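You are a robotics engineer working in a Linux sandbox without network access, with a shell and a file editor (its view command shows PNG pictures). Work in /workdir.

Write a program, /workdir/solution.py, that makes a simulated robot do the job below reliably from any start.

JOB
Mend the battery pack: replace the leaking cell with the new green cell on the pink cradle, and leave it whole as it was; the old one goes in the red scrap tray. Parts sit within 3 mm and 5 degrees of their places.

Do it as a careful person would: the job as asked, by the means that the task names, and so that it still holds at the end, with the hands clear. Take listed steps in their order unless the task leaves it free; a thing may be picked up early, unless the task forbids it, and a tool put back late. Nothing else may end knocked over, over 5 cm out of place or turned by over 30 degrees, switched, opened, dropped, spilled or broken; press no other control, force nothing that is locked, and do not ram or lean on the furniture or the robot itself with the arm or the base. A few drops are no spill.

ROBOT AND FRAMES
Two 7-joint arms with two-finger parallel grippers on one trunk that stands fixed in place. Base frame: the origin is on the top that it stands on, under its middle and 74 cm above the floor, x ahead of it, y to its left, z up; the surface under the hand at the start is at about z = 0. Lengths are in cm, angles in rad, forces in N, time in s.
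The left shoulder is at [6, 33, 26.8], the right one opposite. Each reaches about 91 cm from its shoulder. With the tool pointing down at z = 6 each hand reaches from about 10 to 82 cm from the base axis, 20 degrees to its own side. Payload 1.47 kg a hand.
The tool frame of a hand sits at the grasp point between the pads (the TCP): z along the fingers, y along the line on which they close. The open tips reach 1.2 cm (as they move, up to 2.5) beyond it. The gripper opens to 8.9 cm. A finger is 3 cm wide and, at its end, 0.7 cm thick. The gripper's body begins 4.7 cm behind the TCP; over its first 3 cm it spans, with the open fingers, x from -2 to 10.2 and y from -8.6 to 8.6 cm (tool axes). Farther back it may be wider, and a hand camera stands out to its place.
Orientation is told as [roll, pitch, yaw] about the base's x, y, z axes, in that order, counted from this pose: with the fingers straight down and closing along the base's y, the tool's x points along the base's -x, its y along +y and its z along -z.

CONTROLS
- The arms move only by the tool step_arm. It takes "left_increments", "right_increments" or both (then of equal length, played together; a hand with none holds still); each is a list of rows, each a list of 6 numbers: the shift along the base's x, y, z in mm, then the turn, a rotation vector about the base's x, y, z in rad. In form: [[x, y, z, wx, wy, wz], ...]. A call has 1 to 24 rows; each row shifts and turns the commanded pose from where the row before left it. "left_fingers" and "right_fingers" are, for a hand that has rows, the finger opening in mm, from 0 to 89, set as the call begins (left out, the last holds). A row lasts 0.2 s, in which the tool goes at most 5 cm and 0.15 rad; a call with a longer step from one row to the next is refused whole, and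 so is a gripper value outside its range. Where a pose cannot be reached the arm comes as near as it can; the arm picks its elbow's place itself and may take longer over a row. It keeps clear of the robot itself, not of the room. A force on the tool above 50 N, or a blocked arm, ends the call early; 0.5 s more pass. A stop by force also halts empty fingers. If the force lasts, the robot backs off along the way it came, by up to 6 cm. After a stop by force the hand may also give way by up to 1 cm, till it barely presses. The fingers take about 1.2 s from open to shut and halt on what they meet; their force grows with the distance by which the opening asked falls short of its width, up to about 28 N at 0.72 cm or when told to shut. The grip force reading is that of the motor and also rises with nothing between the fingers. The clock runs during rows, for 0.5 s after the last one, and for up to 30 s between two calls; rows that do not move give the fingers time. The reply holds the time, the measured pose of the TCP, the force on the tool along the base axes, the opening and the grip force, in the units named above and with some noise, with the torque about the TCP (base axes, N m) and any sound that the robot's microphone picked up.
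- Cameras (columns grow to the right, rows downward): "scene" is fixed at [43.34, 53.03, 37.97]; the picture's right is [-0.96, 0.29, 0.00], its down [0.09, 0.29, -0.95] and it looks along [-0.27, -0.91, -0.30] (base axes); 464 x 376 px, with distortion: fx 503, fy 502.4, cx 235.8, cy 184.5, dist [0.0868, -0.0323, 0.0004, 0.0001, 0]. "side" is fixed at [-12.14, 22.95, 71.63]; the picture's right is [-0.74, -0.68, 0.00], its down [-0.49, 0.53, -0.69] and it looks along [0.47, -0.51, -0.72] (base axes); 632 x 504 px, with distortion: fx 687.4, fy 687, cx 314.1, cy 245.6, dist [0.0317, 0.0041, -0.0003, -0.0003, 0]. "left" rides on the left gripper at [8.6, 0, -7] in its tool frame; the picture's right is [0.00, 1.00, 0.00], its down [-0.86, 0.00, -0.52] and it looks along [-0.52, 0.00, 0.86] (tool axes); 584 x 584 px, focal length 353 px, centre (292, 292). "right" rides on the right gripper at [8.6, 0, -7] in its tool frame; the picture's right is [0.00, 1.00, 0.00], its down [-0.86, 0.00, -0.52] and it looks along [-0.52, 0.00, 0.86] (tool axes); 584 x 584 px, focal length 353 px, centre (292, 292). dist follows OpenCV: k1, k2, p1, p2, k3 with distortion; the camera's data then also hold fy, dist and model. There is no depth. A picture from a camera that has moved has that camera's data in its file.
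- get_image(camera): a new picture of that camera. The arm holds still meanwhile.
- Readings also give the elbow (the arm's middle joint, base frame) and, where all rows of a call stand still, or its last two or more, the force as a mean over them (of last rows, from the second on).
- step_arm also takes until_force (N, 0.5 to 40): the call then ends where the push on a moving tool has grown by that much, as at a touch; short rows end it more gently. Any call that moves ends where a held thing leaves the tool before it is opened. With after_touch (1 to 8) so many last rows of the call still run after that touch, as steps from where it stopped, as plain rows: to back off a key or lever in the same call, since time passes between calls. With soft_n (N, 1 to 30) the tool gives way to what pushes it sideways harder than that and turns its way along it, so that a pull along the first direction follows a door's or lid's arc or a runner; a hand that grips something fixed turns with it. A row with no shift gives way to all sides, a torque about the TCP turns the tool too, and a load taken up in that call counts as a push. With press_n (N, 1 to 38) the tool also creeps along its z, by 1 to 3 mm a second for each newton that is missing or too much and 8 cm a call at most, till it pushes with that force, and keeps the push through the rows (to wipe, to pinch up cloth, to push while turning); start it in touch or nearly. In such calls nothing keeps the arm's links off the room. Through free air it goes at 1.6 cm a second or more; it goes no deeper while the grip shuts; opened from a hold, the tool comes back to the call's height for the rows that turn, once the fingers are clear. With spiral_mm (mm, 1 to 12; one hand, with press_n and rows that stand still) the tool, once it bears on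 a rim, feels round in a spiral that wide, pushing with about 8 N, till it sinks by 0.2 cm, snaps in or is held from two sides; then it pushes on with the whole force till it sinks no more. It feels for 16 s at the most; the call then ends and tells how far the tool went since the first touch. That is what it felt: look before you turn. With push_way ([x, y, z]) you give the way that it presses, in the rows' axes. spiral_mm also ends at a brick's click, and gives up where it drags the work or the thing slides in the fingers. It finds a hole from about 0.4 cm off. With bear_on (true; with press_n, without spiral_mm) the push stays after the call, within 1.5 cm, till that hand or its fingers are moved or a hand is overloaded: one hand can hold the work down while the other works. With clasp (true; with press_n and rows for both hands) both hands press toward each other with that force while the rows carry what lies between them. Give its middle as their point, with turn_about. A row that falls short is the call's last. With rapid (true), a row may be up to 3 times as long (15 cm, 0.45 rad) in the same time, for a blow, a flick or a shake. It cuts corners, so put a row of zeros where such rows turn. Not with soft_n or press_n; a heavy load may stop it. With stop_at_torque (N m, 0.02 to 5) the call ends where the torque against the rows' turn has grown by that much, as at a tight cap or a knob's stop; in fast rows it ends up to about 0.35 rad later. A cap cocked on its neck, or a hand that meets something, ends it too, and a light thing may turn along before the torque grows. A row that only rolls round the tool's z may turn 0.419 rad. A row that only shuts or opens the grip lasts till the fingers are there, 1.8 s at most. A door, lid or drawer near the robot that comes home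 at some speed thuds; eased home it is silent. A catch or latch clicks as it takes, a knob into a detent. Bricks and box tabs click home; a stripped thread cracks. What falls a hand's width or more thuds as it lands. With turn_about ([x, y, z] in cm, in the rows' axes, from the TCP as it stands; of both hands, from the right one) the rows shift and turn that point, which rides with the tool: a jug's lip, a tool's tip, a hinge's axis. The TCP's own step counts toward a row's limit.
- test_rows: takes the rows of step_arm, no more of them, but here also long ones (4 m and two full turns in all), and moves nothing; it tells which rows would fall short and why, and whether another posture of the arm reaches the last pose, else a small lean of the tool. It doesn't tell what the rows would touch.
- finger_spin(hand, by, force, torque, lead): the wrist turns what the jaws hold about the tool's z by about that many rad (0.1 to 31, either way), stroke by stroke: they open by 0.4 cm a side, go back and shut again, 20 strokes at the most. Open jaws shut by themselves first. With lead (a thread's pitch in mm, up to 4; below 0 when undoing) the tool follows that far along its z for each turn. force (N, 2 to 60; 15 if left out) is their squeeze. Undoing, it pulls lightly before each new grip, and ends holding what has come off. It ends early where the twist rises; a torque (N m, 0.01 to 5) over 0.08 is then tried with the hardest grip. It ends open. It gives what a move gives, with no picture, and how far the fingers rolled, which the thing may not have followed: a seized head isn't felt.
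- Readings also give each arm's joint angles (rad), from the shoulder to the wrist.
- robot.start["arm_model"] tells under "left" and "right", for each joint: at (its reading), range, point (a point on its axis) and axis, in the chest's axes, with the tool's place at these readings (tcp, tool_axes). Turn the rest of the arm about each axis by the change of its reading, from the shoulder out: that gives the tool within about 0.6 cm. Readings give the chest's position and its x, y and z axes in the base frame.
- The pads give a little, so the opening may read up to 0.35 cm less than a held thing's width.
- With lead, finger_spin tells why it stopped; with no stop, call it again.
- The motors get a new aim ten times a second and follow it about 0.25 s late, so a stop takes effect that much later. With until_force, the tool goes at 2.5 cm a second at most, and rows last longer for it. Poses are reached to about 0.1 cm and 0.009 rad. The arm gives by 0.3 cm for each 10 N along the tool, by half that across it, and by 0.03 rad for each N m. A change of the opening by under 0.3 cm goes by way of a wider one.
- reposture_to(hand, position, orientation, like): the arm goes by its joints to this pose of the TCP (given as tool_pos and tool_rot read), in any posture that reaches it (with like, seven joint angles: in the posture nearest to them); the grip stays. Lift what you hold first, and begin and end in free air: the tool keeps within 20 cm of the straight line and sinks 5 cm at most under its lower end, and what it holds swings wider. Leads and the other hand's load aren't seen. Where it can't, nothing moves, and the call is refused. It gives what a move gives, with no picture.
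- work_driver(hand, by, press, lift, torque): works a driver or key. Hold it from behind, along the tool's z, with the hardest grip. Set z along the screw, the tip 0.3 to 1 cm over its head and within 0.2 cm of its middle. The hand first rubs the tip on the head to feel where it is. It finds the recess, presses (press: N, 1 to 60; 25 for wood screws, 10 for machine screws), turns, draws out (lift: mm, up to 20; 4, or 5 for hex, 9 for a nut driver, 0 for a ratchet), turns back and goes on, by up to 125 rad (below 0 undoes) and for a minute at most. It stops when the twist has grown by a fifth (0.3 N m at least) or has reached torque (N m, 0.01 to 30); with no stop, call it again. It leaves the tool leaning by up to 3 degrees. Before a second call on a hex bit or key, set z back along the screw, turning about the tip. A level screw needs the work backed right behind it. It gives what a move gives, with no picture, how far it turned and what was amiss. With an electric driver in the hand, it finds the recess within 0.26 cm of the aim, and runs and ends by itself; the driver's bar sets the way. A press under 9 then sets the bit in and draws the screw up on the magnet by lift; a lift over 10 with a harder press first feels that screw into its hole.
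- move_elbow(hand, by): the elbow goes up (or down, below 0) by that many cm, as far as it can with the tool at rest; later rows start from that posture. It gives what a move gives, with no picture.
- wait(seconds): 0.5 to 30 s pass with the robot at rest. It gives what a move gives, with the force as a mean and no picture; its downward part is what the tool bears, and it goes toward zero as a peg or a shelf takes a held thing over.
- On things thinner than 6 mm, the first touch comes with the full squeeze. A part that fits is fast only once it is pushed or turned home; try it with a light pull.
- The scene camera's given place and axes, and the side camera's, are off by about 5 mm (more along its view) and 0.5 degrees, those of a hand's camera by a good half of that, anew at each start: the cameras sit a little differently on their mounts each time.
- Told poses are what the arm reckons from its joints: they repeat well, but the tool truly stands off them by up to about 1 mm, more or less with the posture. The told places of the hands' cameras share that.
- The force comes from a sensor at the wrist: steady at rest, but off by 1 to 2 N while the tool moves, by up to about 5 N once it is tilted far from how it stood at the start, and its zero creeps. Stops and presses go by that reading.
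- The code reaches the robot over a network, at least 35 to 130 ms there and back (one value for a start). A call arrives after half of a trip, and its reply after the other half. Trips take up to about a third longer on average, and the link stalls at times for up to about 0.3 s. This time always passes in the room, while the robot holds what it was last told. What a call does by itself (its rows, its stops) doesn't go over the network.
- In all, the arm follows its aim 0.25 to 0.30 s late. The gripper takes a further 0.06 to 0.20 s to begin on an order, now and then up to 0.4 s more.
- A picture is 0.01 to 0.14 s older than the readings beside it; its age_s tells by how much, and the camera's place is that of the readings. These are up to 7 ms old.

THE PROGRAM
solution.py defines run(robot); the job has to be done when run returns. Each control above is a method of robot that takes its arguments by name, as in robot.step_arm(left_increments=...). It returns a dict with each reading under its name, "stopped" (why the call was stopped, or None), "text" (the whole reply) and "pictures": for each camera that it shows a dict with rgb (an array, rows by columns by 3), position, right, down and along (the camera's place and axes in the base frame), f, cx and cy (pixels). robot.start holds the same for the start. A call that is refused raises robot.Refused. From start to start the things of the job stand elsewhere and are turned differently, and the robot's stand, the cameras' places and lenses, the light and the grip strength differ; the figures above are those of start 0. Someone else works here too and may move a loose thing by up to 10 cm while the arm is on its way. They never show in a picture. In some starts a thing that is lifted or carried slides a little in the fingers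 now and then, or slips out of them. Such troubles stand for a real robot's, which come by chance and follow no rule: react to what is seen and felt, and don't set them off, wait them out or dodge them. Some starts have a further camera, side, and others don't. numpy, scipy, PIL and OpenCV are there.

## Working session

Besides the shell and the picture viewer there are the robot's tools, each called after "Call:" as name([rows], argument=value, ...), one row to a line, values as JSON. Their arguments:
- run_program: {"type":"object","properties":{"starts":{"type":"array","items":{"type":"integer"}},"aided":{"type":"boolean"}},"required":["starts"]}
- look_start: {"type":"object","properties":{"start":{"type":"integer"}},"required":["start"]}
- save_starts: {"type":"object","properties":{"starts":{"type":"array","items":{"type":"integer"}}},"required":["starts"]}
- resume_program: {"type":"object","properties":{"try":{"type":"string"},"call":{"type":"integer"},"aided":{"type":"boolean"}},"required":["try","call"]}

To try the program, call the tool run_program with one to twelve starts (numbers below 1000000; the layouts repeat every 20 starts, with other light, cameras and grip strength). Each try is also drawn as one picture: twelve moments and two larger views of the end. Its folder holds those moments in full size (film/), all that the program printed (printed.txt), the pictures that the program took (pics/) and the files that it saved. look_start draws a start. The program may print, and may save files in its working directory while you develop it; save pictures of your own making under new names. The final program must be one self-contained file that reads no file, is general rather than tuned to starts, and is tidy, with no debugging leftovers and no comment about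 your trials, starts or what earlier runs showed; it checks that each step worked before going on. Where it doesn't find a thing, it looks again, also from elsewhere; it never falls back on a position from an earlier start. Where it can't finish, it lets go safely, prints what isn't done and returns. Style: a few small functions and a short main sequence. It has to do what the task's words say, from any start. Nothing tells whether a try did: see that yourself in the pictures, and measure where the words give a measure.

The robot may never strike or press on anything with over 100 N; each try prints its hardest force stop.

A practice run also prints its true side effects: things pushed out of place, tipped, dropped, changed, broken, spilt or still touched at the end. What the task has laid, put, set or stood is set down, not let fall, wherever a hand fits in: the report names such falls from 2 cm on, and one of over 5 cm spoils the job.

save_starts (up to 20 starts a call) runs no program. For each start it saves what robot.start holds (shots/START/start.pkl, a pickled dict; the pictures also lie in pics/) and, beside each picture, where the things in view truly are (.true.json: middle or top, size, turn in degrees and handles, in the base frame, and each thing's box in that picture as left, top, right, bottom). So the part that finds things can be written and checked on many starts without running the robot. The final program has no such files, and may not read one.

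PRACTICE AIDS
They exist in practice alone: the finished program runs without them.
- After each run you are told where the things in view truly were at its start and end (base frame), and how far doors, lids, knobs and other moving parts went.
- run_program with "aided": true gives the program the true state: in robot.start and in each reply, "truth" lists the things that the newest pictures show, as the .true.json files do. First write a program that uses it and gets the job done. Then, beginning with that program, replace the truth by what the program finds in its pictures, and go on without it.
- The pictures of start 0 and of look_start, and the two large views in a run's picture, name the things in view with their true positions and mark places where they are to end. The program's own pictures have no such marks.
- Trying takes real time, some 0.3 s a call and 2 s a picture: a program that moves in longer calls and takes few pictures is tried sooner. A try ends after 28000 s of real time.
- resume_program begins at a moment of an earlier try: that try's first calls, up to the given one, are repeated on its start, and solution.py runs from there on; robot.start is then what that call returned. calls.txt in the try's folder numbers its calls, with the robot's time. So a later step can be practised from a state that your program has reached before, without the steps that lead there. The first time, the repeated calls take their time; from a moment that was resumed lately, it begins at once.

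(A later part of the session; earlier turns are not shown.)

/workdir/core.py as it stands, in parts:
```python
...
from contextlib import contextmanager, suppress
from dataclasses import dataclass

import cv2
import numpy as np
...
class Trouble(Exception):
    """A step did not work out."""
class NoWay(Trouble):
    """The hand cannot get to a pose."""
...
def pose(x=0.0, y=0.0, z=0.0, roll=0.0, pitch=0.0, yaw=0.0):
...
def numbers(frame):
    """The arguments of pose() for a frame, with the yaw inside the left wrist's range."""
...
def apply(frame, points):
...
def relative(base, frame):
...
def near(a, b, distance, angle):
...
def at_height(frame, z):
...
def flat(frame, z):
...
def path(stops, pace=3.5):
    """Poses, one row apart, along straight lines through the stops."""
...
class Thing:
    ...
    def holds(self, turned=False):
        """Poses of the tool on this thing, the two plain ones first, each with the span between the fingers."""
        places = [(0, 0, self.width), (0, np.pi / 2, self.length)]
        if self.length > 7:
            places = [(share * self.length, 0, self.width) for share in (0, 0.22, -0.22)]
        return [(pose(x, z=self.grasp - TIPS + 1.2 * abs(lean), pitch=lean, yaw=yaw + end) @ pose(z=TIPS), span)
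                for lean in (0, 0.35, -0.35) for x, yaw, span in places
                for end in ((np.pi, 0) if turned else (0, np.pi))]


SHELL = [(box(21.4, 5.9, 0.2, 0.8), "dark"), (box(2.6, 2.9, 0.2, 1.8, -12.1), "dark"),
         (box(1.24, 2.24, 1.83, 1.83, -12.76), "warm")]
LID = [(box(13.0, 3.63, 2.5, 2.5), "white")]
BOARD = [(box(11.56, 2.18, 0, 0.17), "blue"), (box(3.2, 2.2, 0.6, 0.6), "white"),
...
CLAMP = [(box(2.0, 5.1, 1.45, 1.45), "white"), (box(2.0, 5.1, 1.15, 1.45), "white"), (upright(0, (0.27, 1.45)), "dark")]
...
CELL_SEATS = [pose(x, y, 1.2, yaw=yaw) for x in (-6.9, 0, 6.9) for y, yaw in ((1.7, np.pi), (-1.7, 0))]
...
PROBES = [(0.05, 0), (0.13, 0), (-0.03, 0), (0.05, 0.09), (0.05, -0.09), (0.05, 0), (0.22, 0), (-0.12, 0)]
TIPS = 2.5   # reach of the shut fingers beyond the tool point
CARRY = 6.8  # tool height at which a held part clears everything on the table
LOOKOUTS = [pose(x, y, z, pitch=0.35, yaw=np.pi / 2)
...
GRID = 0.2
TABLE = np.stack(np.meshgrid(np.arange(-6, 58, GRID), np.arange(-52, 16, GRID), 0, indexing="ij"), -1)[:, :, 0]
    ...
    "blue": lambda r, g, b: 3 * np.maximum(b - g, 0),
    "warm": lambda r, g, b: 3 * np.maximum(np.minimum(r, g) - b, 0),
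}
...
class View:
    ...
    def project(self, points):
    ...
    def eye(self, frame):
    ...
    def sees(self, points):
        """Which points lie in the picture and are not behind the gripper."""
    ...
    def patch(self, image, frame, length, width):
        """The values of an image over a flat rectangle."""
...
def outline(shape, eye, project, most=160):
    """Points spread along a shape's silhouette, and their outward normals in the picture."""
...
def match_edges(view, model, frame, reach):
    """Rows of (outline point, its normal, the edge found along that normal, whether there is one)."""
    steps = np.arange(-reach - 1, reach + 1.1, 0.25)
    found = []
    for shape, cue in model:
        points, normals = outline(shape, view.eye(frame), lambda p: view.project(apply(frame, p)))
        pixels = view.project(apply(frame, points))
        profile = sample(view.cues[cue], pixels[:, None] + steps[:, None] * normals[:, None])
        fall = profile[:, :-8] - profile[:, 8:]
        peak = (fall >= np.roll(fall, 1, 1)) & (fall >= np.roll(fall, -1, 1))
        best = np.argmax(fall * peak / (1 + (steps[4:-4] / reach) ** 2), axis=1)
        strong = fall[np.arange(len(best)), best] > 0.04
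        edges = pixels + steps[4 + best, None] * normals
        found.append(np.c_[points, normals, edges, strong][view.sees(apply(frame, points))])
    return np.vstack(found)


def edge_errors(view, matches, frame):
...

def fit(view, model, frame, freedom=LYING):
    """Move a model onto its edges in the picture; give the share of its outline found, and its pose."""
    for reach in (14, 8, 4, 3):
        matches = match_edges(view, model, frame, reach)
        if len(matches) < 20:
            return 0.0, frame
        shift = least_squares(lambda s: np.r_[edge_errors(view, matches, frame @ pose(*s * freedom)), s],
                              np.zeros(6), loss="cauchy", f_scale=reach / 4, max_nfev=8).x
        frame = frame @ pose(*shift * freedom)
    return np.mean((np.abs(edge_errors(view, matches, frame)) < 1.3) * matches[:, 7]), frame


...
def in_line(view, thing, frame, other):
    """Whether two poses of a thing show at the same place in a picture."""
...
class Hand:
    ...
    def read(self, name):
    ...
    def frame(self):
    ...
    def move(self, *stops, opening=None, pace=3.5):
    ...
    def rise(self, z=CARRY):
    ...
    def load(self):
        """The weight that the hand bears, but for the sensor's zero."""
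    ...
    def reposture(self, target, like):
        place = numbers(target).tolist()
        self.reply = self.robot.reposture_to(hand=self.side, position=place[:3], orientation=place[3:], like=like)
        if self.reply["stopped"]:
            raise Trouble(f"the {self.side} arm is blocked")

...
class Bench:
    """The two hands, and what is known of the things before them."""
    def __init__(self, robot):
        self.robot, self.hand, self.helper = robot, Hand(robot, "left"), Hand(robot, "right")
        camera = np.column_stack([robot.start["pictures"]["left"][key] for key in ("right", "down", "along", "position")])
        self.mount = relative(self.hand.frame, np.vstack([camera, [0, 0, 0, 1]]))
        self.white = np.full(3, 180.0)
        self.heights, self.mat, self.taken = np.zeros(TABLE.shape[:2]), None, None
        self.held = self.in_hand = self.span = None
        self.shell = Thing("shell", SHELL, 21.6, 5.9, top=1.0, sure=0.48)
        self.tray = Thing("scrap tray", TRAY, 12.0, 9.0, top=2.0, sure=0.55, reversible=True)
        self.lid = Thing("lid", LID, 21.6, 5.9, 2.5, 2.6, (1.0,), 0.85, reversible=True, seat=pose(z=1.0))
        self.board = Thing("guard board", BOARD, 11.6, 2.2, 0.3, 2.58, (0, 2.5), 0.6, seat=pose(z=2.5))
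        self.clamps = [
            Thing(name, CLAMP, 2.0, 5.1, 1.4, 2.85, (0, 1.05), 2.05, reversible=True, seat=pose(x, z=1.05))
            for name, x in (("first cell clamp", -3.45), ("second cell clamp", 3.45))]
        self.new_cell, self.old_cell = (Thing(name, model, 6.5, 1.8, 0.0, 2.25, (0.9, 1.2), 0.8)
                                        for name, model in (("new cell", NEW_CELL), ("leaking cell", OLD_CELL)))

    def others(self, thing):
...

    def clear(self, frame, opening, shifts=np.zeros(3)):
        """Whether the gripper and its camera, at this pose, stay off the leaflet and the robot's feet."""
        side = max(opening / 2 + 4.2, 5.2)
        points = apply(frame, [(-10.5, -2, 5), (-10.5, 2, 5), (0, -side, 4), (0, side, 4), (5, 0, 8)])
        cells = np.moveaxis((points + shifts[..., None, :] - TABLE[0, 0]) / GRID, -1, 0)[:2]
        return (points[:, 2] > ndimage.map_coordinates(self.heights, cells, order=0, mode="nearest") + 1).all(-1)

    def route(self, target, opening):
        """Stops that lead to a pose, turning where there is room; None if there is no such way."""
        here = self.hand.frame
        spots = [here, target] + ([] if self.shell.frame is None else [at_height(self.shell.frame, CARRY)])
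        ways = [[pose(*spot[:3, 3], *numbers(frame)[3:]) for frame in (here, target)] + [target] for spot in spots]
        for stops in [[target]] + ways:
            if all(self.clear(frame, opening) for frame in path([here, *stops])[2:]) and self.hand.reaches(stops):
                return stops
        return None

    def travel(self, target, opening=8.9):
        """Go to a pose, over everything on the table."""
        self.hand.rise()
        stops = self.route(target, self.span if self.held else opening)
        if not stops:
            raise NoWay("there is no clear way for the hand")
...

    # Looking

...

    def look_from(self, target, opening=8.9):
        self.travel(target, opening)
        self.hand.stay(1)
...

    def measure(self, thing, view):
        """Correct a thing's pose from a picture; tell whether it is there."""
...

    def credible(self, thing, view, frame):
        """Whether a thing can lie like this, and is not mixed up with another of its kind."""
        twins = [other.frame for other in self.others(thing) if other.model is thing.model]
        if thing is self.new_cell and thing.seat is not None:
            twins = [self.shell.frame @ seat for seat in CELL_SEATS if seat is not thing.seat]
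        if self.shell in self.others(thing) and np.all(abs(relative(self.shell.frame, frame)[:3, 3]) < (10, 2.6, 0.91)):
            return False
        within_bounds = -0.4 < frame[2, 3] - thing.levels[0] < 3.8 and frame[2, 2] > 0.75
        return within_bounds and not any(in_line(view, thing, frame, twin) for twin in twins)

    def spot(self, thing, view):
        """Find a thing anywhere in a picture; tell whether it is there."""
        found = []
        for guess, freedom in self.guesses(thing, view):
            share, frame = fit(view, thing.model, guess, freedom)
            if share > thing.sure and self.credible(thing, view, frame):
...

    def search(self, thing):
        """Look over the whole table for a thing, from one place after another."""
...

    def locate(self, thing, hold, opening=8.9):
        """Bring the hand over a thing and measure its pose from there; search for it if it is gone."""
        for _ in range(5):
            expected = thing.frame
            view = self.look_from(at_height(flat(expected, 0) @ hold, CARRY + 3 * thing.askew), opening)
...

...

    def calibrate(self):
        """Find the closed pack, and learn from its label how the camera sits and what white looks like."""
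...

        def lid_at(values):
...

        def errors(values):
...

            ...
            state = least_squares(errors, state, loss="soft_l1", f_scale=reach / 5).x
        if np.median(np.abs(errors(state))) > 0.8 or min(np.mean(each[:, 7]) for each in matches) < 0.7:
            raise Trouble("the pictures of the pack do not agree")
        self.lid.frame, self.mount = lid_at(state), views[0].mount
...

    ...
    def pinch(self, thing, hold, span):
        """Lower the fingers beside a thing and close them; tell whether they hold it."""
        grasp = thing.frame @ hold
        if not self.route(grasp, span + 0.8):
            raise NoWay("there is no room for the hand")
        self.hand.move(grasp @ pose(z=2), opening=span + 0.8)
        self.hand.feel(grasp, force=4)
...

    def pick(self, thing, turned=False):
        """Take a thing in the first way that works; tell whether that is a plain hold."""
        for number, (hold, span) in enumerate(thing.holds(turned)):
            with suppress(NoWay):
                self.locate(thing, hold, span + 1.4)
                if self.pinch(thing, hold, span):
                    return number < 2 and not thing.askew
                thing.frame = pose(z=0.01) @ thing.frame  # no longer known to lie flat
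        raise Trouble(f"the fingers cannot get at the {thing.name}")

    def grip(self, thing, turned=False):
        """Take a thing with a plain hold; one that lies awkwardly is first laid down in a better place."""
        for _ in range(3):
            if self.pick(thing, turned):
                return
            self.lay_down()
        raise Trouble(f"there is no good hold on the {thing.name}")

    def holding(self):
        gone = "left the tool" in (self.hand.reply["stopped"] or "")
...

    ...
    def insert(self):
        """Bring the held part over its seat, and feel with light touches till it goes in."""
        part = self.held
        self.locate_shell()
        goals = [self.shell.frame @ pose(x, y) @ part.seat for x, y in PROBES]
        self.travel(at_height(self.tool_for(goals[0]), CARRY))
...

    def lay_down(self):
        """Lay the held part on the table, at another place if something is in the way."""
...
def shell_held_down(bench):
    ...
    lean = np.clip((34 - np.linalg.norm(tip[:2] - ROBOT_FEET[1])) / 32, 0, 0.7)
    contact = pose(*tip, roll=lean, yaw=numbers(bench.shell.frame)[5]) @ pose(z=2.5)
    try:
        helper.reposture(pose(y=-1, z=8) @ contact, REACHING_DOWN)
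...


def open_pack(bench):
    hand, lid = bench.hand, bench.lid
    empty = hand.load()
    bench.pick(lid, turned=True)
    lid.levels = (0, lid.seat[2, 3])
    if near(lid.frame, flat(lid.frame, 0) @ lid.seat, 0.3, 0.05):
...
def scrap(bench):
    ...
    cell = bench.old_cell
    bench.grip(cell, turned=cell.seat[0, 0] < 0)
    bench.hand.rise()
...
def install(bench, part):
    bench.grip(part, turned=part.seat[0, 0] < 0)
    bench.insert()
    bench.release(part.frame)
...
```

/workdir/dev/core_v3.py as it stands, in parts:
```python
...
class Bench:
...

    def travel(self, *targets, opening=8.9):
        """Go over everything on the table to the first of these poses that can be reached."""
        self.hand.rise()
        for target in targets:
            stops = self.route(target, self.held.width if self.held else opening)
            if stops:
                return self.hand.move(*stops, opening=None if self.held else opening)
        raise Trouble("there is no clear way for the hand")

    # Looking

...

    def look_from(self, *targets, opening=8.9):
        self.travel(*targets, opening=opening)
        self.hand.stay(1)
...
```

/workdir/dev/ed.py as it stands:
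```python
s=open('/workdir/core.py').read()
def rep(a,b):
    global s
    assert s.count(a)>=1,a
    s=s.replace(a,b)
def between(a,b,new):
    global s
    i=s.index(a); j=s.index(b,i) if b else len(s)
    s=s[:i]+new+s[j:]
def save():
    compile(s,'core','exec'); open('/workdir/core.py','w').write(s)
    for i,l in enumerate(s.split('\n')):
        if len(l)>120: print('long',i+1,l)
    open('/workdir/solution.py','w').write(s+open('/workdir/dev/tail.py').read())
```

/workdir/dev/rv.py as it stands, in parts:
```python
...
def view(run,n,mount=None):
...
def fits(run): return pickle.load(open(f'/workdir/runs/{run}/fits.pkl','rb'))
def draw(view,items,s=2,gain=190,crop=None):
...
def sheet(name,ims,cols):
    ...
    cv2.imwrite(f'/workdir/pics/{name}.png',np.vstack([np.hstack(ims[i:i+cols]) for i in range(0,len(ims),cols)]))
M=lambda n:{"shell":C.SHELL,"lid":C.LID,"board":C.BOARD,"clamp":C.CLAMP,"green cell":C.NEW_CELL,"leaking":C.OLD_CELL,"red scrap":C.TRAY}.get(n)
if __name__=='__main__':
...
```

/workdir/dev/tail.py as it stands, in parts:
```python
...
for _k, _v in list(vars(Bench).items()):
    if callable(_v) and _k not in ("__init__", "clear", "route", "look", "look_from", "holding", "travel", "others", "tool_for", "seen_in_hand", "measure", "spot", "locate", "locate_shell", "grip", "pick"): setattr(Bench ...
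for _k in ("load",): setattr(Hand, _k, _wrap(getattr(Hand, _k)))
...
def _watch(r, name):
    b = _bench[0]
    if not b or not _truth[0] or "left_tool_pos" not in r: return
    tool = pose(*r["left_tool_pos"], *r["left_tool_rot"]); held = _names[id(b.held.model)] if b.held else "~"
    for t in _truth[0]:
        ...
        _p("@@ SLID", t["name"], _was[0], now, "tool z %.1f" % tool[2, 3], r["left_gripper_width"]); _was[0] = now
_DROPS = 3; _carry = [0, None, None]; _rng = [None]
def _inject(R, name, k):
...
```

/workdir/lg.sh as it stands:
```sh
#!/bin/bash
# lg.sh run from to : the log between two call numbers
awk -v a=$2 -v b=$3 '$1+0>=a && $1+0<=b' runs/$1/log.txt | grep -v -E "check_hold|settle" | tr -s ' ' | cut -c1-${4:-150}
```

```bash
cd /workdir && sed -i 's/"spot", "locate",/"spot", "guesses", "credible", "locate",/' dev/tail.py && sed -i 's/check_hold|settle/check_hold|settle|guesses|credible|-> True|-> False/' lg.sh && ./lg.sh 015_start47 163 215 130 | head -16; echo; ./lg.sh 015_start37 113 160 130 | head -24; echo; ./lg.sh 015_start39 328 404 130 | grep -v spot | head -40; echo;  ./lg.sh 015_start41 395 458 130 | grep -v spot | head -30; python3 dev/rv.py 015_start37 3 1 None $(grep -E "^1(1[3-9]|2[0-9]).*fit v" runs/015_start37/log.txt | grep -o "fit v[0-9]*" | head -3 | cut -c6-); cp pics/a.png pics/b.png;  python3 dev/rv.py 015_start47 3 1 None 25 26 27; python3 -c "
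import cv2,numpy as np; cv2.imwrite('pics/a.png',np.vstack([cv2.imread('pics/b.png'),cv2.imread('pics/a.png')]))"
```

```text
167 200 spot v26 leaking cell True 
167 200 fit v26 leaking 0.81 (33.77 -18.78 0.90|0.000 0.000 4.548) err [0.07 0.02 0. ] yaw -99.0 tilt 74
167 200 pinch leaking cell (0.00 0.00 2.25|0.000 0.000 0.000) 1.80
175 210 spot v27 leaking cell False 
175 210 search leaking cell
179 216 spot v28 leaking cell True 
179 216 fit v28 leaking 0.89 (33.76 -18.95 0.90|0.000 0.000 4.559) err [ 0.06 -0.15 0. ] yaw -99.0 tilt 74
183 222 fit v29 leaking 0.57 (33.71 -18.83 0.90|0.000 0.000 4.551) err [ 0.01 -0.03 0. ] yaw -99.0 tilt 74
183 222 spot v29 leaking cell False 
183 222 search leaking cell
187 229 spot v30 leaking cell True 
187 229 fit v30 leaking 0.84 (33.75 -18.96 0.90|0.000 0.000 4.557) err [ 0.05 -0.16 0. ] yaw -99.0 tilt 74
191 235 fit v31 leaking 0.57 (33.69 -18.82 0.90|0.000 0.000 4.550) err [-0.01 -0.02 0. ] yaw -99.0 tilt 74
191 235 spot v31 leaking cell False 
191 235 search leaking cell
195 242 spot v32 leaking cell True 

118 137 spot v19 first cell clamp False 
118 137 search first cell clamp
122 142 spot v20 first cell clamp True 
122 142 fit v20 clamp 0.80 (36.33 -22.84 0.00|0.000 0.000 0.533) err [-0.27 -0.24 0. ] yaw 30.0 tilt 180
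126 148 fit v21 clamp 0.30 (36.10 -23.15 0.00|0.000 0.000 0.536) err [-0.5 -0.55 -0. ] yaw 30.0 tilt 180
126 148 spot v21 first cell clamp False 
126 148 search first cell clamp
130 153 spot v22 first cell clamp True 
130 153 fit v22 clamp 0.75 (36.38 -22.80 0.00|0.000 0.000 0.535) err [-0.22 -0.2 -0. ] yaw 30.0 tilt 180
134 159 fit v23 clamp 0.36 (36.03 -23.22 0.00|0.000 0.000 0.483) err [-0.57 -0.62 -0. ] yaw 30.0 tilt 180
134 159 spot v23 first cell clamp True askew
134 159 fit v23 clamp 0.72 (28.80 -19.58 2.04|-0.058 -0.013 -0.000) err [-7.8 3.06 2.04] yaw 30.0 tilt 180
138 164 spot v24 first cell clamp False 
138 164 search first cell clamp
142 171 spot v25 first cell clamp True 
142 171 fit v25 clamp 0.79 (36.36 -22.82 0.00|0.000 0.000 0.529) err [-0.24 -0.22 -0. ] yaw 30.0 tilt 180
146 177 fit v26 clamp 0.29 (36.10 -23.15 0.00|0.000 0.000 0.532) err [-0.5 -0.55 -0. ] yaw 30.0 tilt 180
146 177 spot v26 first cell clamp True askew
146 177 fit v26 clamp 0.71 (28.95 -19.64 2.14|-0.072 -0.131 0.009) err [-7.74 3.01 2.13] yaw 30.0 tilt 180
146 177 free_hand 
151 183 spot v27 first cell clamp False 
151 183 search first cell clamp
155 190 spot v28 first cell clamp True 
155 190 fit v28 clamp 0.78 (36.36 -22.82 0.00|0.000 0.000 0.522) err [-0.24 -0.22 -0. ] yaw 30.0 tilt 180

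328 403 @@ MOVED battery pack lid [ 24. -13.2 3.2] [ 23.2 -13.2 3.1] -89.0 78
329 404 @@ MOVED battery pack lid [ 23.2 -13.2 3.1] [ 18.6 -13.3 1.3] -89.0 180
329 404 load left
330 405 -> -0.00
334 408 fit v55 lid 0.94 (35.31 12.89 0.00|0.000 0.000 0.000) err [16.71 26.19 -0.05] yaw -89.0 tilt 180
338 414 fit v56 lid 0.41 (35.57 12.76 0.00|0.000 0.000 -0.005) err [16.97 26.06 -0.05] yaw -89.0 tilt 180
338 414 fit v56 lid 0.77 (25.60 10.54 1.91|-0.006 0.004 -0.005) err [ 7.01 23.85 1.86] yaw -89.0 tilt 180
342 418 search lid
346 424 fit v58 lid 0.89 (42.64 13.85 0.00|0.000 0.000 0.007) err [24.04 27.15 -0.05] yaw -89.0 tilt 180
350 430 fit v59 lid 0.23 (43.13 13.99 0.00|0.000 0.000 0.037) err [24.53 27.29 -0.05] yaw -89.0 tilt 180
350 430 search lid
354 437 fit v60 lid 0.91 (34.61 13.22 0.47|-0.032 0.145 0.154) err [16.18 26.59 0.4 ] yaw -89.0 tilt 180
358 443 fit v61 lid 1.00 (25.70 6.74 -0.39|0.014 -0.002 -0.003) err [ 7.09 20.02 -0.44] yaw -89.0 tilt 180
358 443 free_hand 
358 443 load left
359 446 -> -0.10
363 448 search lid
367 455 fit v63 lid 0.88 (30.28 13.96 0.00|0.000 0.000 -0.007) err [11.68 27.26 -0.05] yaw -89.0 tilt 180
371 461 fit v64 lid 0.22 (30.19 14.40 0.00|0.000 0.000 -0.001) err [11.59 27.7 -0.05] yaw -89.0 tilt 180
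371 461 search lid
375 467 fit v65 lid 0.86 (42.20 13.90 0.00|0.000 0.000 -0.001) err [23.6 27.2 -0.05] yaw -89.0 tilt 180
379 474 fit v66 lid 0.26 (43.04 14.08 0.00|0.000 0.000 -0.004) err [24.44 27.38 -0.05] yaw -89.0 tilt 180
379 474 search lid
383 480 fit v67 lid 0.85 (42.82 13.84 0.00|0.000 0.000 0.003) err [24.22 27.14 -0.05] yaw -89.0 tilt 180
387 486 fit v68 lid 0.27 (43.08 14.07 0.00|0.000 0.000 0.001) err [24.48 27.37 -0.05] yaw -89.0 tilt 180
387 486 search lid
391 492 fit v69 lid 0.91 (35.40 13.90 0.00|0.000 0.000 -0.008) err [16.8 27.2 -0.05] yaw -89.0 tilt 180
395 499 fit v70 lid 0.11 (35.45 14.21 0.00|0.000 0.000 -0.067) err [16.85 27.51 -0.05] yaw -89.0 tilt 180
395 499 fit v70 lid 0.75 (29.73 10.87 1.98|-0.010 0.003 -0.005) err [11.14 24.18 1.93] yaw -89.0 tilt 180
395 499 free_hand 
396 502 load left
397 503 -> -0.10
401 505 fit v71 lid 1.00 (53.26 -1.17 0.00|0.000 0.000 -0.310) err [34.66 12.13 -0.05] yaw -89.0 tilt 180
403 509 @@ MOVED battery leaflet [ 54.6 -21.5 13.3] [ 55.3 -22. 13.3] -109.0 0

398 474 fit v60 lid 1.00 (10.53 -14.41 0.00|0.000 0.000 1.587) err [-0.07 -0.01 -0.05] yaw -89.0 tilt 0
398 474 pinch lid (0.00 0.00 2.60|0.000 0.000 0.000) 5.90
403 480 fit v61 lid 0.88 (10.53 -14.38 0.00|-0.002 -0.000 1.583) err [-0.07 0.02 -0.05] yaw -89.0 tilt 0 dx 0.03
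403 480 in_hand (0.02 -0.00 -2.61|-0.000 0.002 0.000) 5.92
403 480 insert 
404 482 !! NoWay('there is no clear way for the hand')
404 482 free_hand 
404 482 lay_down 
406 483 -> (10.40 -14.20 0.00|0.000 0.000 1.587)
408 484 touch_down (10.40 -14.20 0.00|0.000 0.000 1.587)
409 489 -> 0.03 ctl [0.1 0.01]
409 489 release (10.40 -14.20 0.00|0.000 0.000 1.587)
412 493 load left
413 494 -> 0.20
417 497 fit v62 lid 1.00 (10.50 -14.20 0.00|0.000 0.000 1.588) err [-0.1 -0. -0.05] yaw -89.0 tilt 0
417 497 pinch lid (0.00 0.00 2.60|0.000 0.000 0.000) 5.90
422 503 fit v63 lid 1.00 (10.56 -14.20 0.03|0.002 -0.000 1.592) err [-0.03 -0. -0.02] yaw -89.0 tilt 0 dx 0.02
422 503 in_hand (0.03 -0.00 -2.62|0.000 -0.000 0.000) 5.92
422 503 insert 
423 505 !! NoWay('there is no clear way for the hand')
423 505 free_hand 
423 505 lay_down 
425 506 -> (10.40 -14.20 0.00|0.000 0.000 1.587)
427 507 touch_down (10.40 -14.20 0.00|0.000 0.000 1.587)
428 512 -> 0.05 ctl [ 0.06 -0.04]
428 512 release (10.40 -14.20 0.00|0.000 0.000 1.587)
431 517 load left
432 518 -> 0.20
436 520 fit v64 lid 1.00 (10.46 -14.26 0.00|0.000 0.000 1.583) err [-0.04 0.04 -0.05] yaw -90.0 tilt 0
436 520 pinch lid (0.00 0.00 2.60|0.000 0.000 0.000) 5.90
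```

View /workdir/pics/a.png

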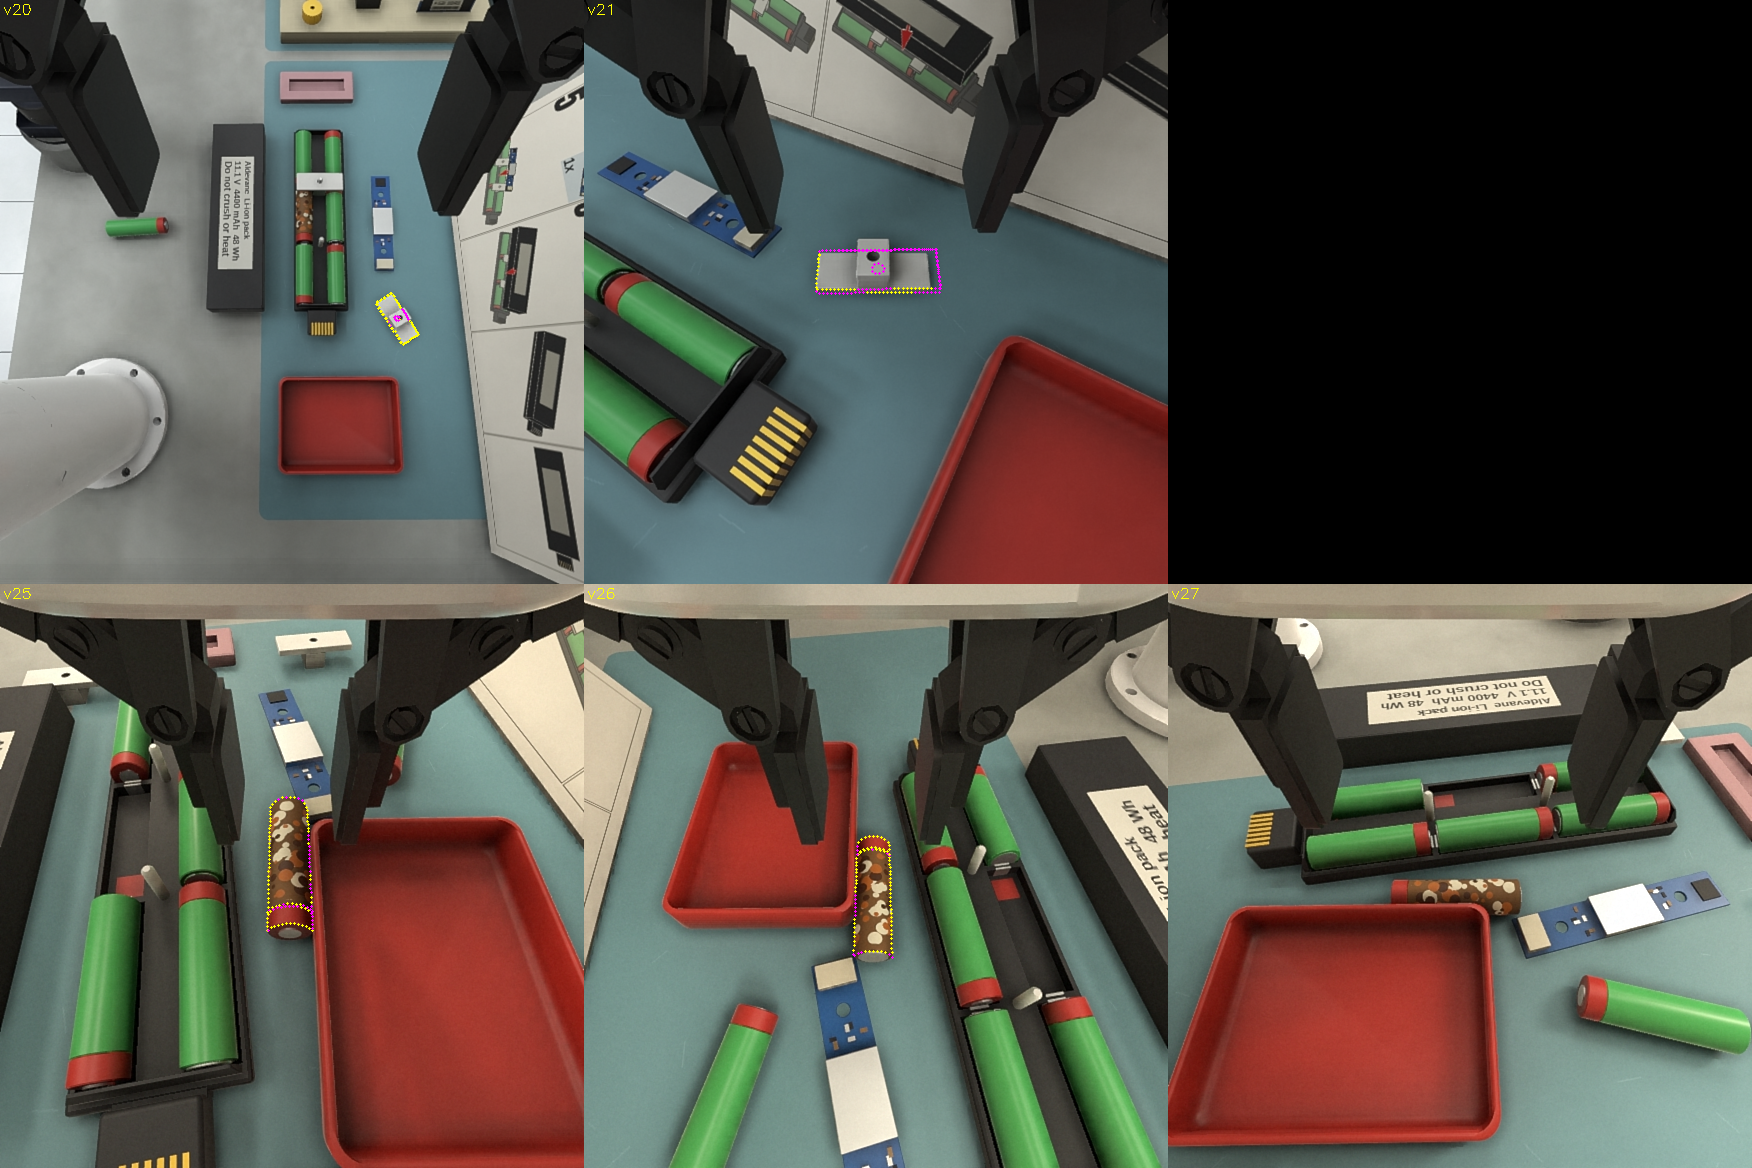

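```bash
cd /workdir && cat > /tmp/a.py <<'E'
import sys; sys.path.insert(0,'/workdir/dev')
from rv import *
import os,collections
class R: start={"pictures":{"left":{k:[1,0,0] for k in ("right","down","along","position")}},"left_tool_pos":[0,0,0],"left_tool_rot":[0,0,0]}
b=C.Bench(R); TH={'lid':(b.lid,'white'),'clamp':(b.clamps[0],'white'),'board':(b.board,'blue'),'green cell':(b.new_cell,'green'),'leaking':(b.old_cell,'warm'),'red scrap':(b.tray,'red'),'shell':(b.shell,'green')}
mid={"shell": (-1.3, 0, 1.5), "lid": (0, 0, 1.25), "board": (0, 0, .3), "clamp": (0, 0, .7), "red scrap": (0, 0, 1.1)}
Rr=collections.defaultdict(list)
for d in sorted(glob.glob('/workdir/runs/01[45]_*')):
    run=os.path.basename(d)
    for n,name,sh,T in fits(run):
        th,cue=TH[name]
        if sh<th.sure: continue
        v=view(run,n); ts=[t for t in v.truth if name in t['name'] and 'centre' in t]
        e=min([np.linalg.norm(C.apply(T,mid.get(name,(0,0,0)))-t['centre']) for t in ts]+[9])
        tot=sum(len(C.outline(s,v.eye(T),lambda p:v.project(C.apply(T,p)))[0]) for s,_ in th.model)
        vis=len(C.match_edges(v,th.model,T,3))/tot
        p=np.percentile(v.patch(v.cues[cue],T@C.pose(z=th.top),.6*th.length,.8*th.width),70)
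        held=abs(v.opening-th.width)<.25 and name!='shell'
        Rr[name,'held' if held else 'true' if e<1.2 else 'FALSE'].append([sh,vis,p])
for k,v in sorted(Rr.items()):
    v=np.array(v); print(k,len(v),*(['min',v.min(0).round(2),'5%',np.percentile(v,5,0).round(2),'med',np.median(v,0).round(2)] if k[1]!='FALSE' else [tuple(x) for x in v.round(2).tolist()][:22]))
E
python3 /tmp/a.py
```

```text
('board', 'held') 40 min [0.71 1.   0.34] 5% [0.72 1.   0.35] med [0.82 1.   0.41]
('board', 'true') 60 min [0.78 0.91 0.36] 5% [0.81 1.   0.38] med [0.93 1.   0.47]
('clamp', 'FALSE') 28 (0.72, 0.94, 0.3) (0.71, 0.96, 0.26) (0.7, 0.96, 0.29) (0.8, 1.0, 0.48) (0.71, 1.0, 0.45) (0.72, 0.96, 0.29) (0.77, 1.0, 0.46) (0.72, 1.0, 0.39) (0.74, 1.0, 0.4) (0.77, 0.69, 0.4) (0.7, 1.0, 0.3) (0.79, 1.0, 0.45) (0.71, 1.0, 0.38) (0.8, 1.0, 0.9) (0.86, 1.0, 0.89) (0.72, 1.0, 1.07) (0.77, 1.0, 0.27) (0.78, 1.0, 0.42) (0.76, 1.0, 1.22) (0.76, 1.0, 1.06) (0.76, 1.0, 0.27) (0.71, 0.98, 1.14)
('clamp', 'held') 53 min [0.7 1.  0.5] 5% [0.7  1.   0.52] med [0.73 1.   0.69]
('clamp', 'true') 158 min [0.73 1.   0.65] 5% [0.75 1.   0.75] med [0.91 1.   0.93]
('green cell', 'held') 5 min [0.7  1.   0.24] 5% [0.7  1.   0.25] med [0.72 1.   0.3 ]
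('green cell', 'true') 58 min [0.85 0.5  0.44] 5% [0.89 0.92 0.48] med [0.95 1.   0.55]
('leaking', 'true') 53 min [0.72 0.91 0.26] 5% [0.75 1.   0.27] med [0.84 1.   0.35]
('lid', 'FALSE') 20 (0.94, 0.4, 0.89) (0.77, 0.46, 0.81) (0.89, 0.42, 0.83) (0.91, 0.51, 0.84) (1.0, 0.51, 0.83) (0.88, 0.52, 0.74) (0.86, 0.45, 0.78) (0.85, 0.42, 0.85) (0.91, 0.51, 0.86) (0.75, 0.62, 0.64) (1.0, 0.34, 1.05) (0.91, 0.49, 0.86) (0.83, 0.44, 0.83) (0.72, 0.82, 0.87) (0.87, 0.45, 0.82) (0.88, 0.52, 0.89) (0.8, 0.47, 0.78) (0.91, 0.51, 0.9) (0.78, 0.49, 0.84) (0.85, 0.51, 0.85)
('lid', 'held') 62 min [0.7  1.   0.67] 5% [0.71 1.   0.72] med [0.99 1.   0.8 ]
('lid', 'true') 79 min [0.9  0.88 0.72] 5% [0.99 1.   0.77] med [1.   1.   0.89]
('red scrap', 'held') 32 min [0.83 0.91 0.59] 5% [0.84 1.   0.7 ] med [0.91 1.   0.93]
('red scrap', 'true') 12 min [0.55 0.7  0.45] 5% [0.56 0.7  0.48] med [0.68 0.74 0.61]
('shell', 'FALSE') 3 (0.49, 0.16, 0.0) (0.49, 0.22, 0.0) (0.55, 0.17, 0.0)
('shell', 'true') 187 min [0.54 0.72 0.  ] 5% [0.58 0.74 0.  ] med [0.63 1.   0.18]
```

```bash
cd /workdir && cat >> /tmp/a.py <<'E'
E
python3 - <<'E'
s=open('/tmp/a.py').read()
s=s.replace("01[45]_*","015_*").replace("        held=abs","""        if name=='clamp' and e>1.2 and p>.55:
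            c=583-v.project(T[:3,3]+[0,0,1.4]).astype(int); c=np.clip(c,110,474); ims.append(draw(v,[(th.model,T)],1,crop=(c[0]-110,c[1]-110,c[0]+110,c[1]+110))); print(run,n,'%.2f'%sh,C.numbers(T).round(2))
        held=abs""").replace("Rr=coll","ims=[];Rr=coll")
s=s[:s.index("for k,v in sorted")]+"sheet('a',ims,5)"
exec(s)
E
```

```text
015_start45 24 0.80 [ 18.87 -18.37   1.06  -0.25   0.58   2.96]
015_start45 26 0.86 [ 18.98 -18.42   1.48  -0.28   0.61   2.93]
015_start45 28 0.72 [ 19.49 -22.41   3.72  -0.08   0.66   3.08]
015_start45 31 0.76 [ 19.12 -18.53   1.7    0.04   0.19   3.2 ]
015_start45 33 0.76 [ 19.53 -22.43   3.78  -0.08   0.67   3.08]
015_start45 35 0.71 [ 19.84 -21.91   2.18   0.06   0.22   3.23]
015_start45 37 0.72 [ 20.4  -21.67   2.63   0.16   0.21   3.39]
015_start45 39 0.76 [ 19.03 -18.46   1.65  -0.25   0.62   2.96]
015_start45 41 0.80 [ 19.01 -18.43   1.52  -0.29   0.59   2.93]
015_start45 43 0.79 [ 19.01 -18.45   1.66  -0.29   0.6    2.93]
015_start45 45 0.76 [ 19.   -18.44   1.51  -0.27   0.59   2.94]
```

View /workdir/pics/a.png

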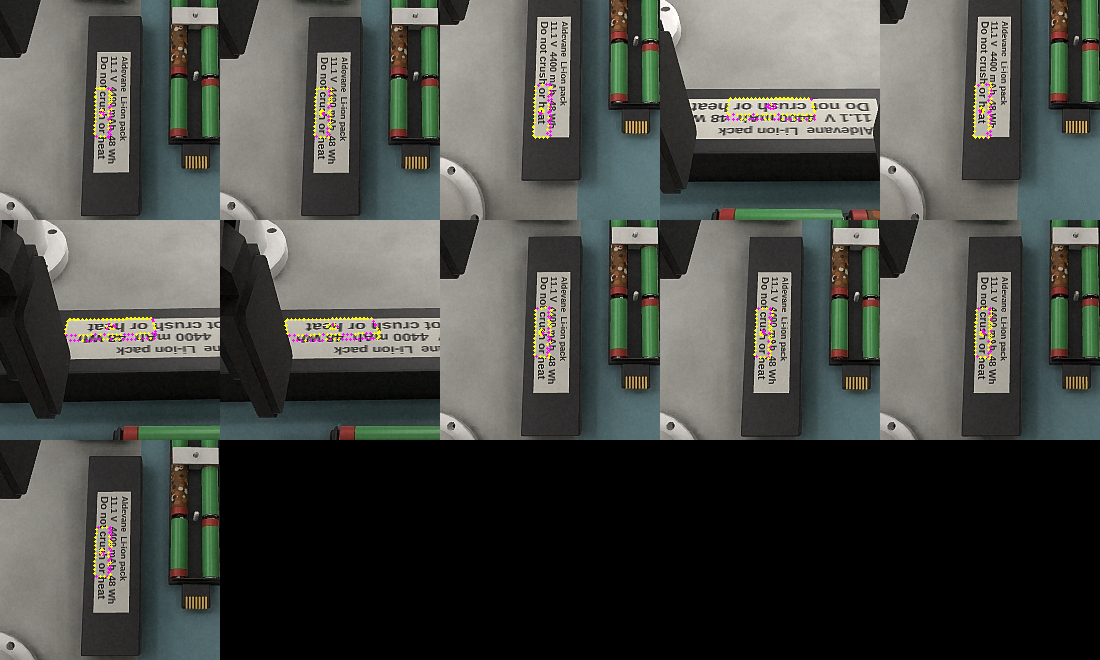

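```bash
cd /workdir && sed -i 's/_DROPS = 3/_DROPS = 0/' dev/tail.py && python3 - <<'E'
import sys; sys.path.insert(0,'/workdir/dev')
from ed import *
rep('3 * np.maximum(np.minimum(r, g) - b, 0)','3 * np.maximum(np.minimum(3 * r - 2 * g, g) - b, 0)')
rep('''    """Rows of (outline point, its normal, the edge found along that normal, whether there is one)."""''',
'''    """Rows of (outline point, its normal, the edge along that normal, whether there is one, whether it shows)."""''')
rep('''        found.append(np.c_[points, normals, edges, strong][view.sees(apply(frame, points))])
''','''        seen = view.sees(apply(frame, points))
        found.append(np.c_[points, normals, edges, strong & seen, seen])
''')
rep('if len(matches) < 20:','if matches[:, 8].mean() < 0.6:')
rep('''    return np.mean((np.abs(edge_errors(view, matches, frame)) < 1.3) * matches[:, 7]), frame
''','''    return share_found(view, matches, frame), frame
''')
rep('''def fit(view, model''','''def share_found(view, matches, frame):
    return np.sum((np.abs(edge_errors(view, matches, frame)) < 1.3) * matches[:, 7]) / max(matches[:, 8].sum(), 1)


def fit(view, model''')
rep('''        if np.median(np.abs(errors(state))) > 0.8 or min(np.mean(each[:, 7]) for each in matches) < 0.7:
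''','''        if min(share_found(*pair, lid_at(state)) for pair in zip(views, matches)) < 0.3:
''')
between('    def credible(','    def spot(','''    def credible(self, thing, view, frame):
        """Whether a thing can lie like this, and is not mixed up with print or with another of its kind."""
        twins = [other.frame for other in self.others(thing) if other.model is thing.model]
        if thing is self.new_cell and thing.seat is not None:
            twins = [self.shell.frame @ seat for seat in CELL_SEATS if seat is not thing.seat]
        if self.shell in self.others(thing) and np.all(abs(relative(self.shell.frame, frame)[:3, 3]) < (10, 2.6, 0.91)):
            return False
        if thing.model is CLAMP:
            dull, bright = np.percentile(view.patch(view.cues["white"], frame @ pose(z=thing.top), 1.5, 4.5), (15, 85))
            if dull < max(0.5, 0.7 * bright):
                return False
        on_table = -0.4 < frame[2, 3] - thing.levels[0] < 3.8 and self.height_at(frame[:3, 3]) < 4
        return on_table and frame[2, 2] > 0.75 and not any(in_line(view, thing, frame, twin) for twin in twins)

''')
between('    def clear(self','    def route(','''    def height_at(self, points):
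        cells = np.clip((points - TABLE[0, 0])[..., :2] / GRID + 0.5, 0, np.subtract(self.heights.shape, 1))
        return self.heights[tuple(np.moveaxis(cells.astype(int), -1, 0))]

    def clear(self, frame, opening, shifts=np.zeros(3)):
        """Whether the gripper and its camera, at this pose, stay off the leaflet and the robot's feet."""
        side = max(opening / 2 + 4.2, 5.2)
        points = apply(frame, [(-10.5, -2, 5), (-10.5, 2, 5), (0, -side, 4), (0, side, 4), (5, 0, 8)])
        return (points[:, 2] > self.height_at(points + shifts[..., None, :]) + 1).all(-1)

''')
rep('''        camera = np.column_stack([robot.start["pictures"]["left"][key] for key in ("right", "down", "along", "position")])
''','''        picture = robot.start["pictures"]["left"]
        camera = np.column_stack([picture[key] for key in ("right", "down", "along", "position")])
''')
rep('0.85, reversible=True, seat=pose(z=1.0))','0.85, 0.8, reversible=True, seat=pose(z=1.0))')
between('    def travel(self','    # Looking','''    def travel(self, *targets, opening=8.9):
        """Go over everything on the table to the first of these poses that can be reached."""
        self.hand.rise()
        for target in targets:
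            stops = self.route(target, self.span if self.held else opening)
            if stops:
                return self.hand.move(*stops, pace=2.0) if self.held else self.hand.move(*stops, opening=opening)
        raise NoWay("there is no clear way for the hand")

''')
rep('''    def look_from(self, target, opening=8.9):
        self.travel(target, opening)''','''    def look_from(self, *targets, opening=8.9):
        self.travel(*targets, opening=opening)''')
between('    def locate(self','    def calibrate(','''    def locate(self, thing, holds):
        """Bring the hand over one of a thing's holds and measure its pose from there; search for it if it is gone."""
        for _ in range(5):
            expected = thing.frame
            overs = [at_height(flat(expected, 0) @ hold, CARRY + 3 * thing.askew) for hold in holds]
            view = self.look_from(*overs, opening=thing.width + 1.4)
            if not thing.askew and self.measure(thing, view) or not self.held and self.spot(thing, view):
                if near(thing.frame, expected, 0.5, 0.15):
                    return view
            elif self.held:
                self.lay_down()
                self.search(thing)
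                break
            else:
                self.search(thing)
        raise Trouble(f"the {thing.name} is not where it was")

    def locate_shell(self):
        return self.locate(self.shell, [pose(-4.8), pose(-2)])

''')
between('    def pick(self','    def holding(','''    def pick(self, thing, turned=False):
        """Take a thing in the first way that works; tell whether that is a plain hold on a thing lying flat."""
        holds, spans = zip(*thing.holds(turned))
        for number, (hold, span) in enumerate(zip(holds, spans)):
            self.locate(thing, holds)
            with suppress(NoWay):
                if self.pinch(thing, hold, span):
                    return number < 2 and not thing.askew
                thing.frame = pose(z=0.01) @ thing.frame  # no longer known to lie flat
        raise Trouble(f"the fingers cannot get at the {thing.name}")

    def grip(self, thing):
        if not self.pick(thing, turned=thing.seat[0, 0] < 0):
            raise Trouble(f"the {thing.name} lay awkwardly and has to be taken anew")

''')
rep('''        if not self.route(grasp, span + 0.8):
            raise NoWay("there is no room for the hand")
''','''        if not near(at_height(self.hand.frame, grasp[2, 3]), grasp, 0.6, 0.2):
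            self.travel(grasp @ pose(z=5), opening=span + 1.4)
        if not self.route(grasp, span + 0.8):
            raise NoWay("there is no room for the hand")
''')
rep('''        part = self.held
        self.locate_shell()
''','''        part = self.held
''')
rep('''    bench.grip(cell, turned=cell.seat[0, 0] < 0)''','''    bench.grip(cell)''')
rep('''    bench.grip(part, turned=part.seat[0, 0] < 0)
''','''    bench.grip(part)
    bench.locate_shell()
''')
rep('''    empty = hand.load()
    bench.grip(lid)
''','''    if not lid.askew:
        bench.locate_shell()
    empty = hand.load()
    bench.grip(lid)
''')
rep('for _ in range(5):\n        try:','for _ in range(7):\n        try:')
between('        return [(pose(x, z=self.grasp - TIPS','\n\nSHELL = [','''        tips = self.grasp - finger_reach(self.width)
        for lean, (x, yaw, span), end in product((0, 0.35, -0.35), places, (np.pi, 0) if turned else (0, np.pi)):
            yield pose(x, z=tips + 1.2 * abs(lean), pitch=lean, yaw=yaw + end) @ pose(z=finger_reach(span)), span


def finger_reach(opening):
    """How far the finger tips stand beyond the tool point."""
    return 2.5 - opening ** 2 / 60
''')
rep('TIPS = 2.5   # reach of the shut fingers beyond the tool point\n','')
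rep('@ pose(z=2.5)\n    try:','@ pose(z=finger_reach(0))\n    try:')
rep('from dataclasses import dataclass\n','from dataclasses import dataclass\nfrom itertools import product\n')
save()
E
cat > dev/refit.py <<'E'
import sys; sys.path.insert(0,'/workdir/dev')
from rv import *
import os,collections
class R: start={"pictures":{"left":{k:[1,0,0] for k in ("right","down","along","position")}},"left_tool_pos":[0,0,0],"left_tool_rot":[0,0,0]}
b=C.Bench(R); TH={'lid':b.lid,'clamp':b.clamps[0],'board':b.board,'green cell':b.new_cell,'leaking':b.old_cell,'red scrap':b.tray,'shell':b.shell}
mid={"shell": (-1.3, 0, 1.5), "lid": (0, 0, 1.25), "board": (0, 0, .3), "clamp": (0, 0, .7), "red scrap": (0, 0, 1.1)}
Rr=collections.defaultdict(list)
for d in sorted(glob.glob('/workdir/runs/'+sys.argv[1])):
    run=os.path.basename(d)
    for n,name,sh,T in fits(run):
        th=TH[name]
        if sh<min(.7,th.sure): continue
        v=view(run,n); ts=[t for t in v.truth if name in t['name'] and 'centre' in t and t['tilt']<90]
        e=min([np.linalg.norm(C.apply(T,mid.get(name,(0,0,0)))-t['centre']) for t in ts]+[9])
        if abs(v.opening-th.width)<.25 and th.grasp: continue
        s,F=C.fit(v,th.model,T)
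        Rr[name,e<1.2].append([s,b.credible(th,v,F) and s>th.sure])
for k,v in sorted(Rr.items()):
    v=np.array(v); print(k,len(v),'accepted',int(v[:,1].sum()),'low',np.sort(v[:,0])[:5].round(2),'med',np.median(v[:,0]).round(2))
E
python3 dev/refit.py '01[45]_*'
```

```text
('board', np.True_) 60 accepted 60 low [0.78 0.8  0.8  0.81 0.81] med 0.93
('clamp', False) 57 accepted 29 low [0.69 0.7  0.7  0.71 0.71] med 0.75
('clamp', np.True_) 129 accepted 128 low [0.77 0.77 0.79 0.82 0.83] med 0.91
('green cell', np.True_) 58 accepted 56 low [0.   0.   0.84 0.84 0.84] med 0.95
('leaking', np.True_) 53 accepted 52 low [0.67 0.73 0.74 0.74 0.75] med 0.84
('lid', False) 20 accepted 0 low [0. 0. 0. 0. 0.] med 0.0
('lid', np.True_) 79 accepted 44 low [0.89 0.9  0.96 0.97 0.98] med 1.0
('red scrap', np.True_) 44 accepted 44 low [0.55 0.57 0.57 0.6  0.64] med 0.9
('shell', False) 3 accepted 0 low [0. 0. 0.] med 0.0
('shell', np.True_) 187 accepted 187 low [0.54 0.55 0.57 0.57 0.57] med 0.63
```

```bash
cd /workdir && python3 - <<'E'
import sys; sys.path.insert(0,'/workdir/dev')
from ed import *
rep('zip(views, matches)) < 0.3:','zip(views, matches)) < 0.6:')
save()
E
```

```text
(no output)
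```

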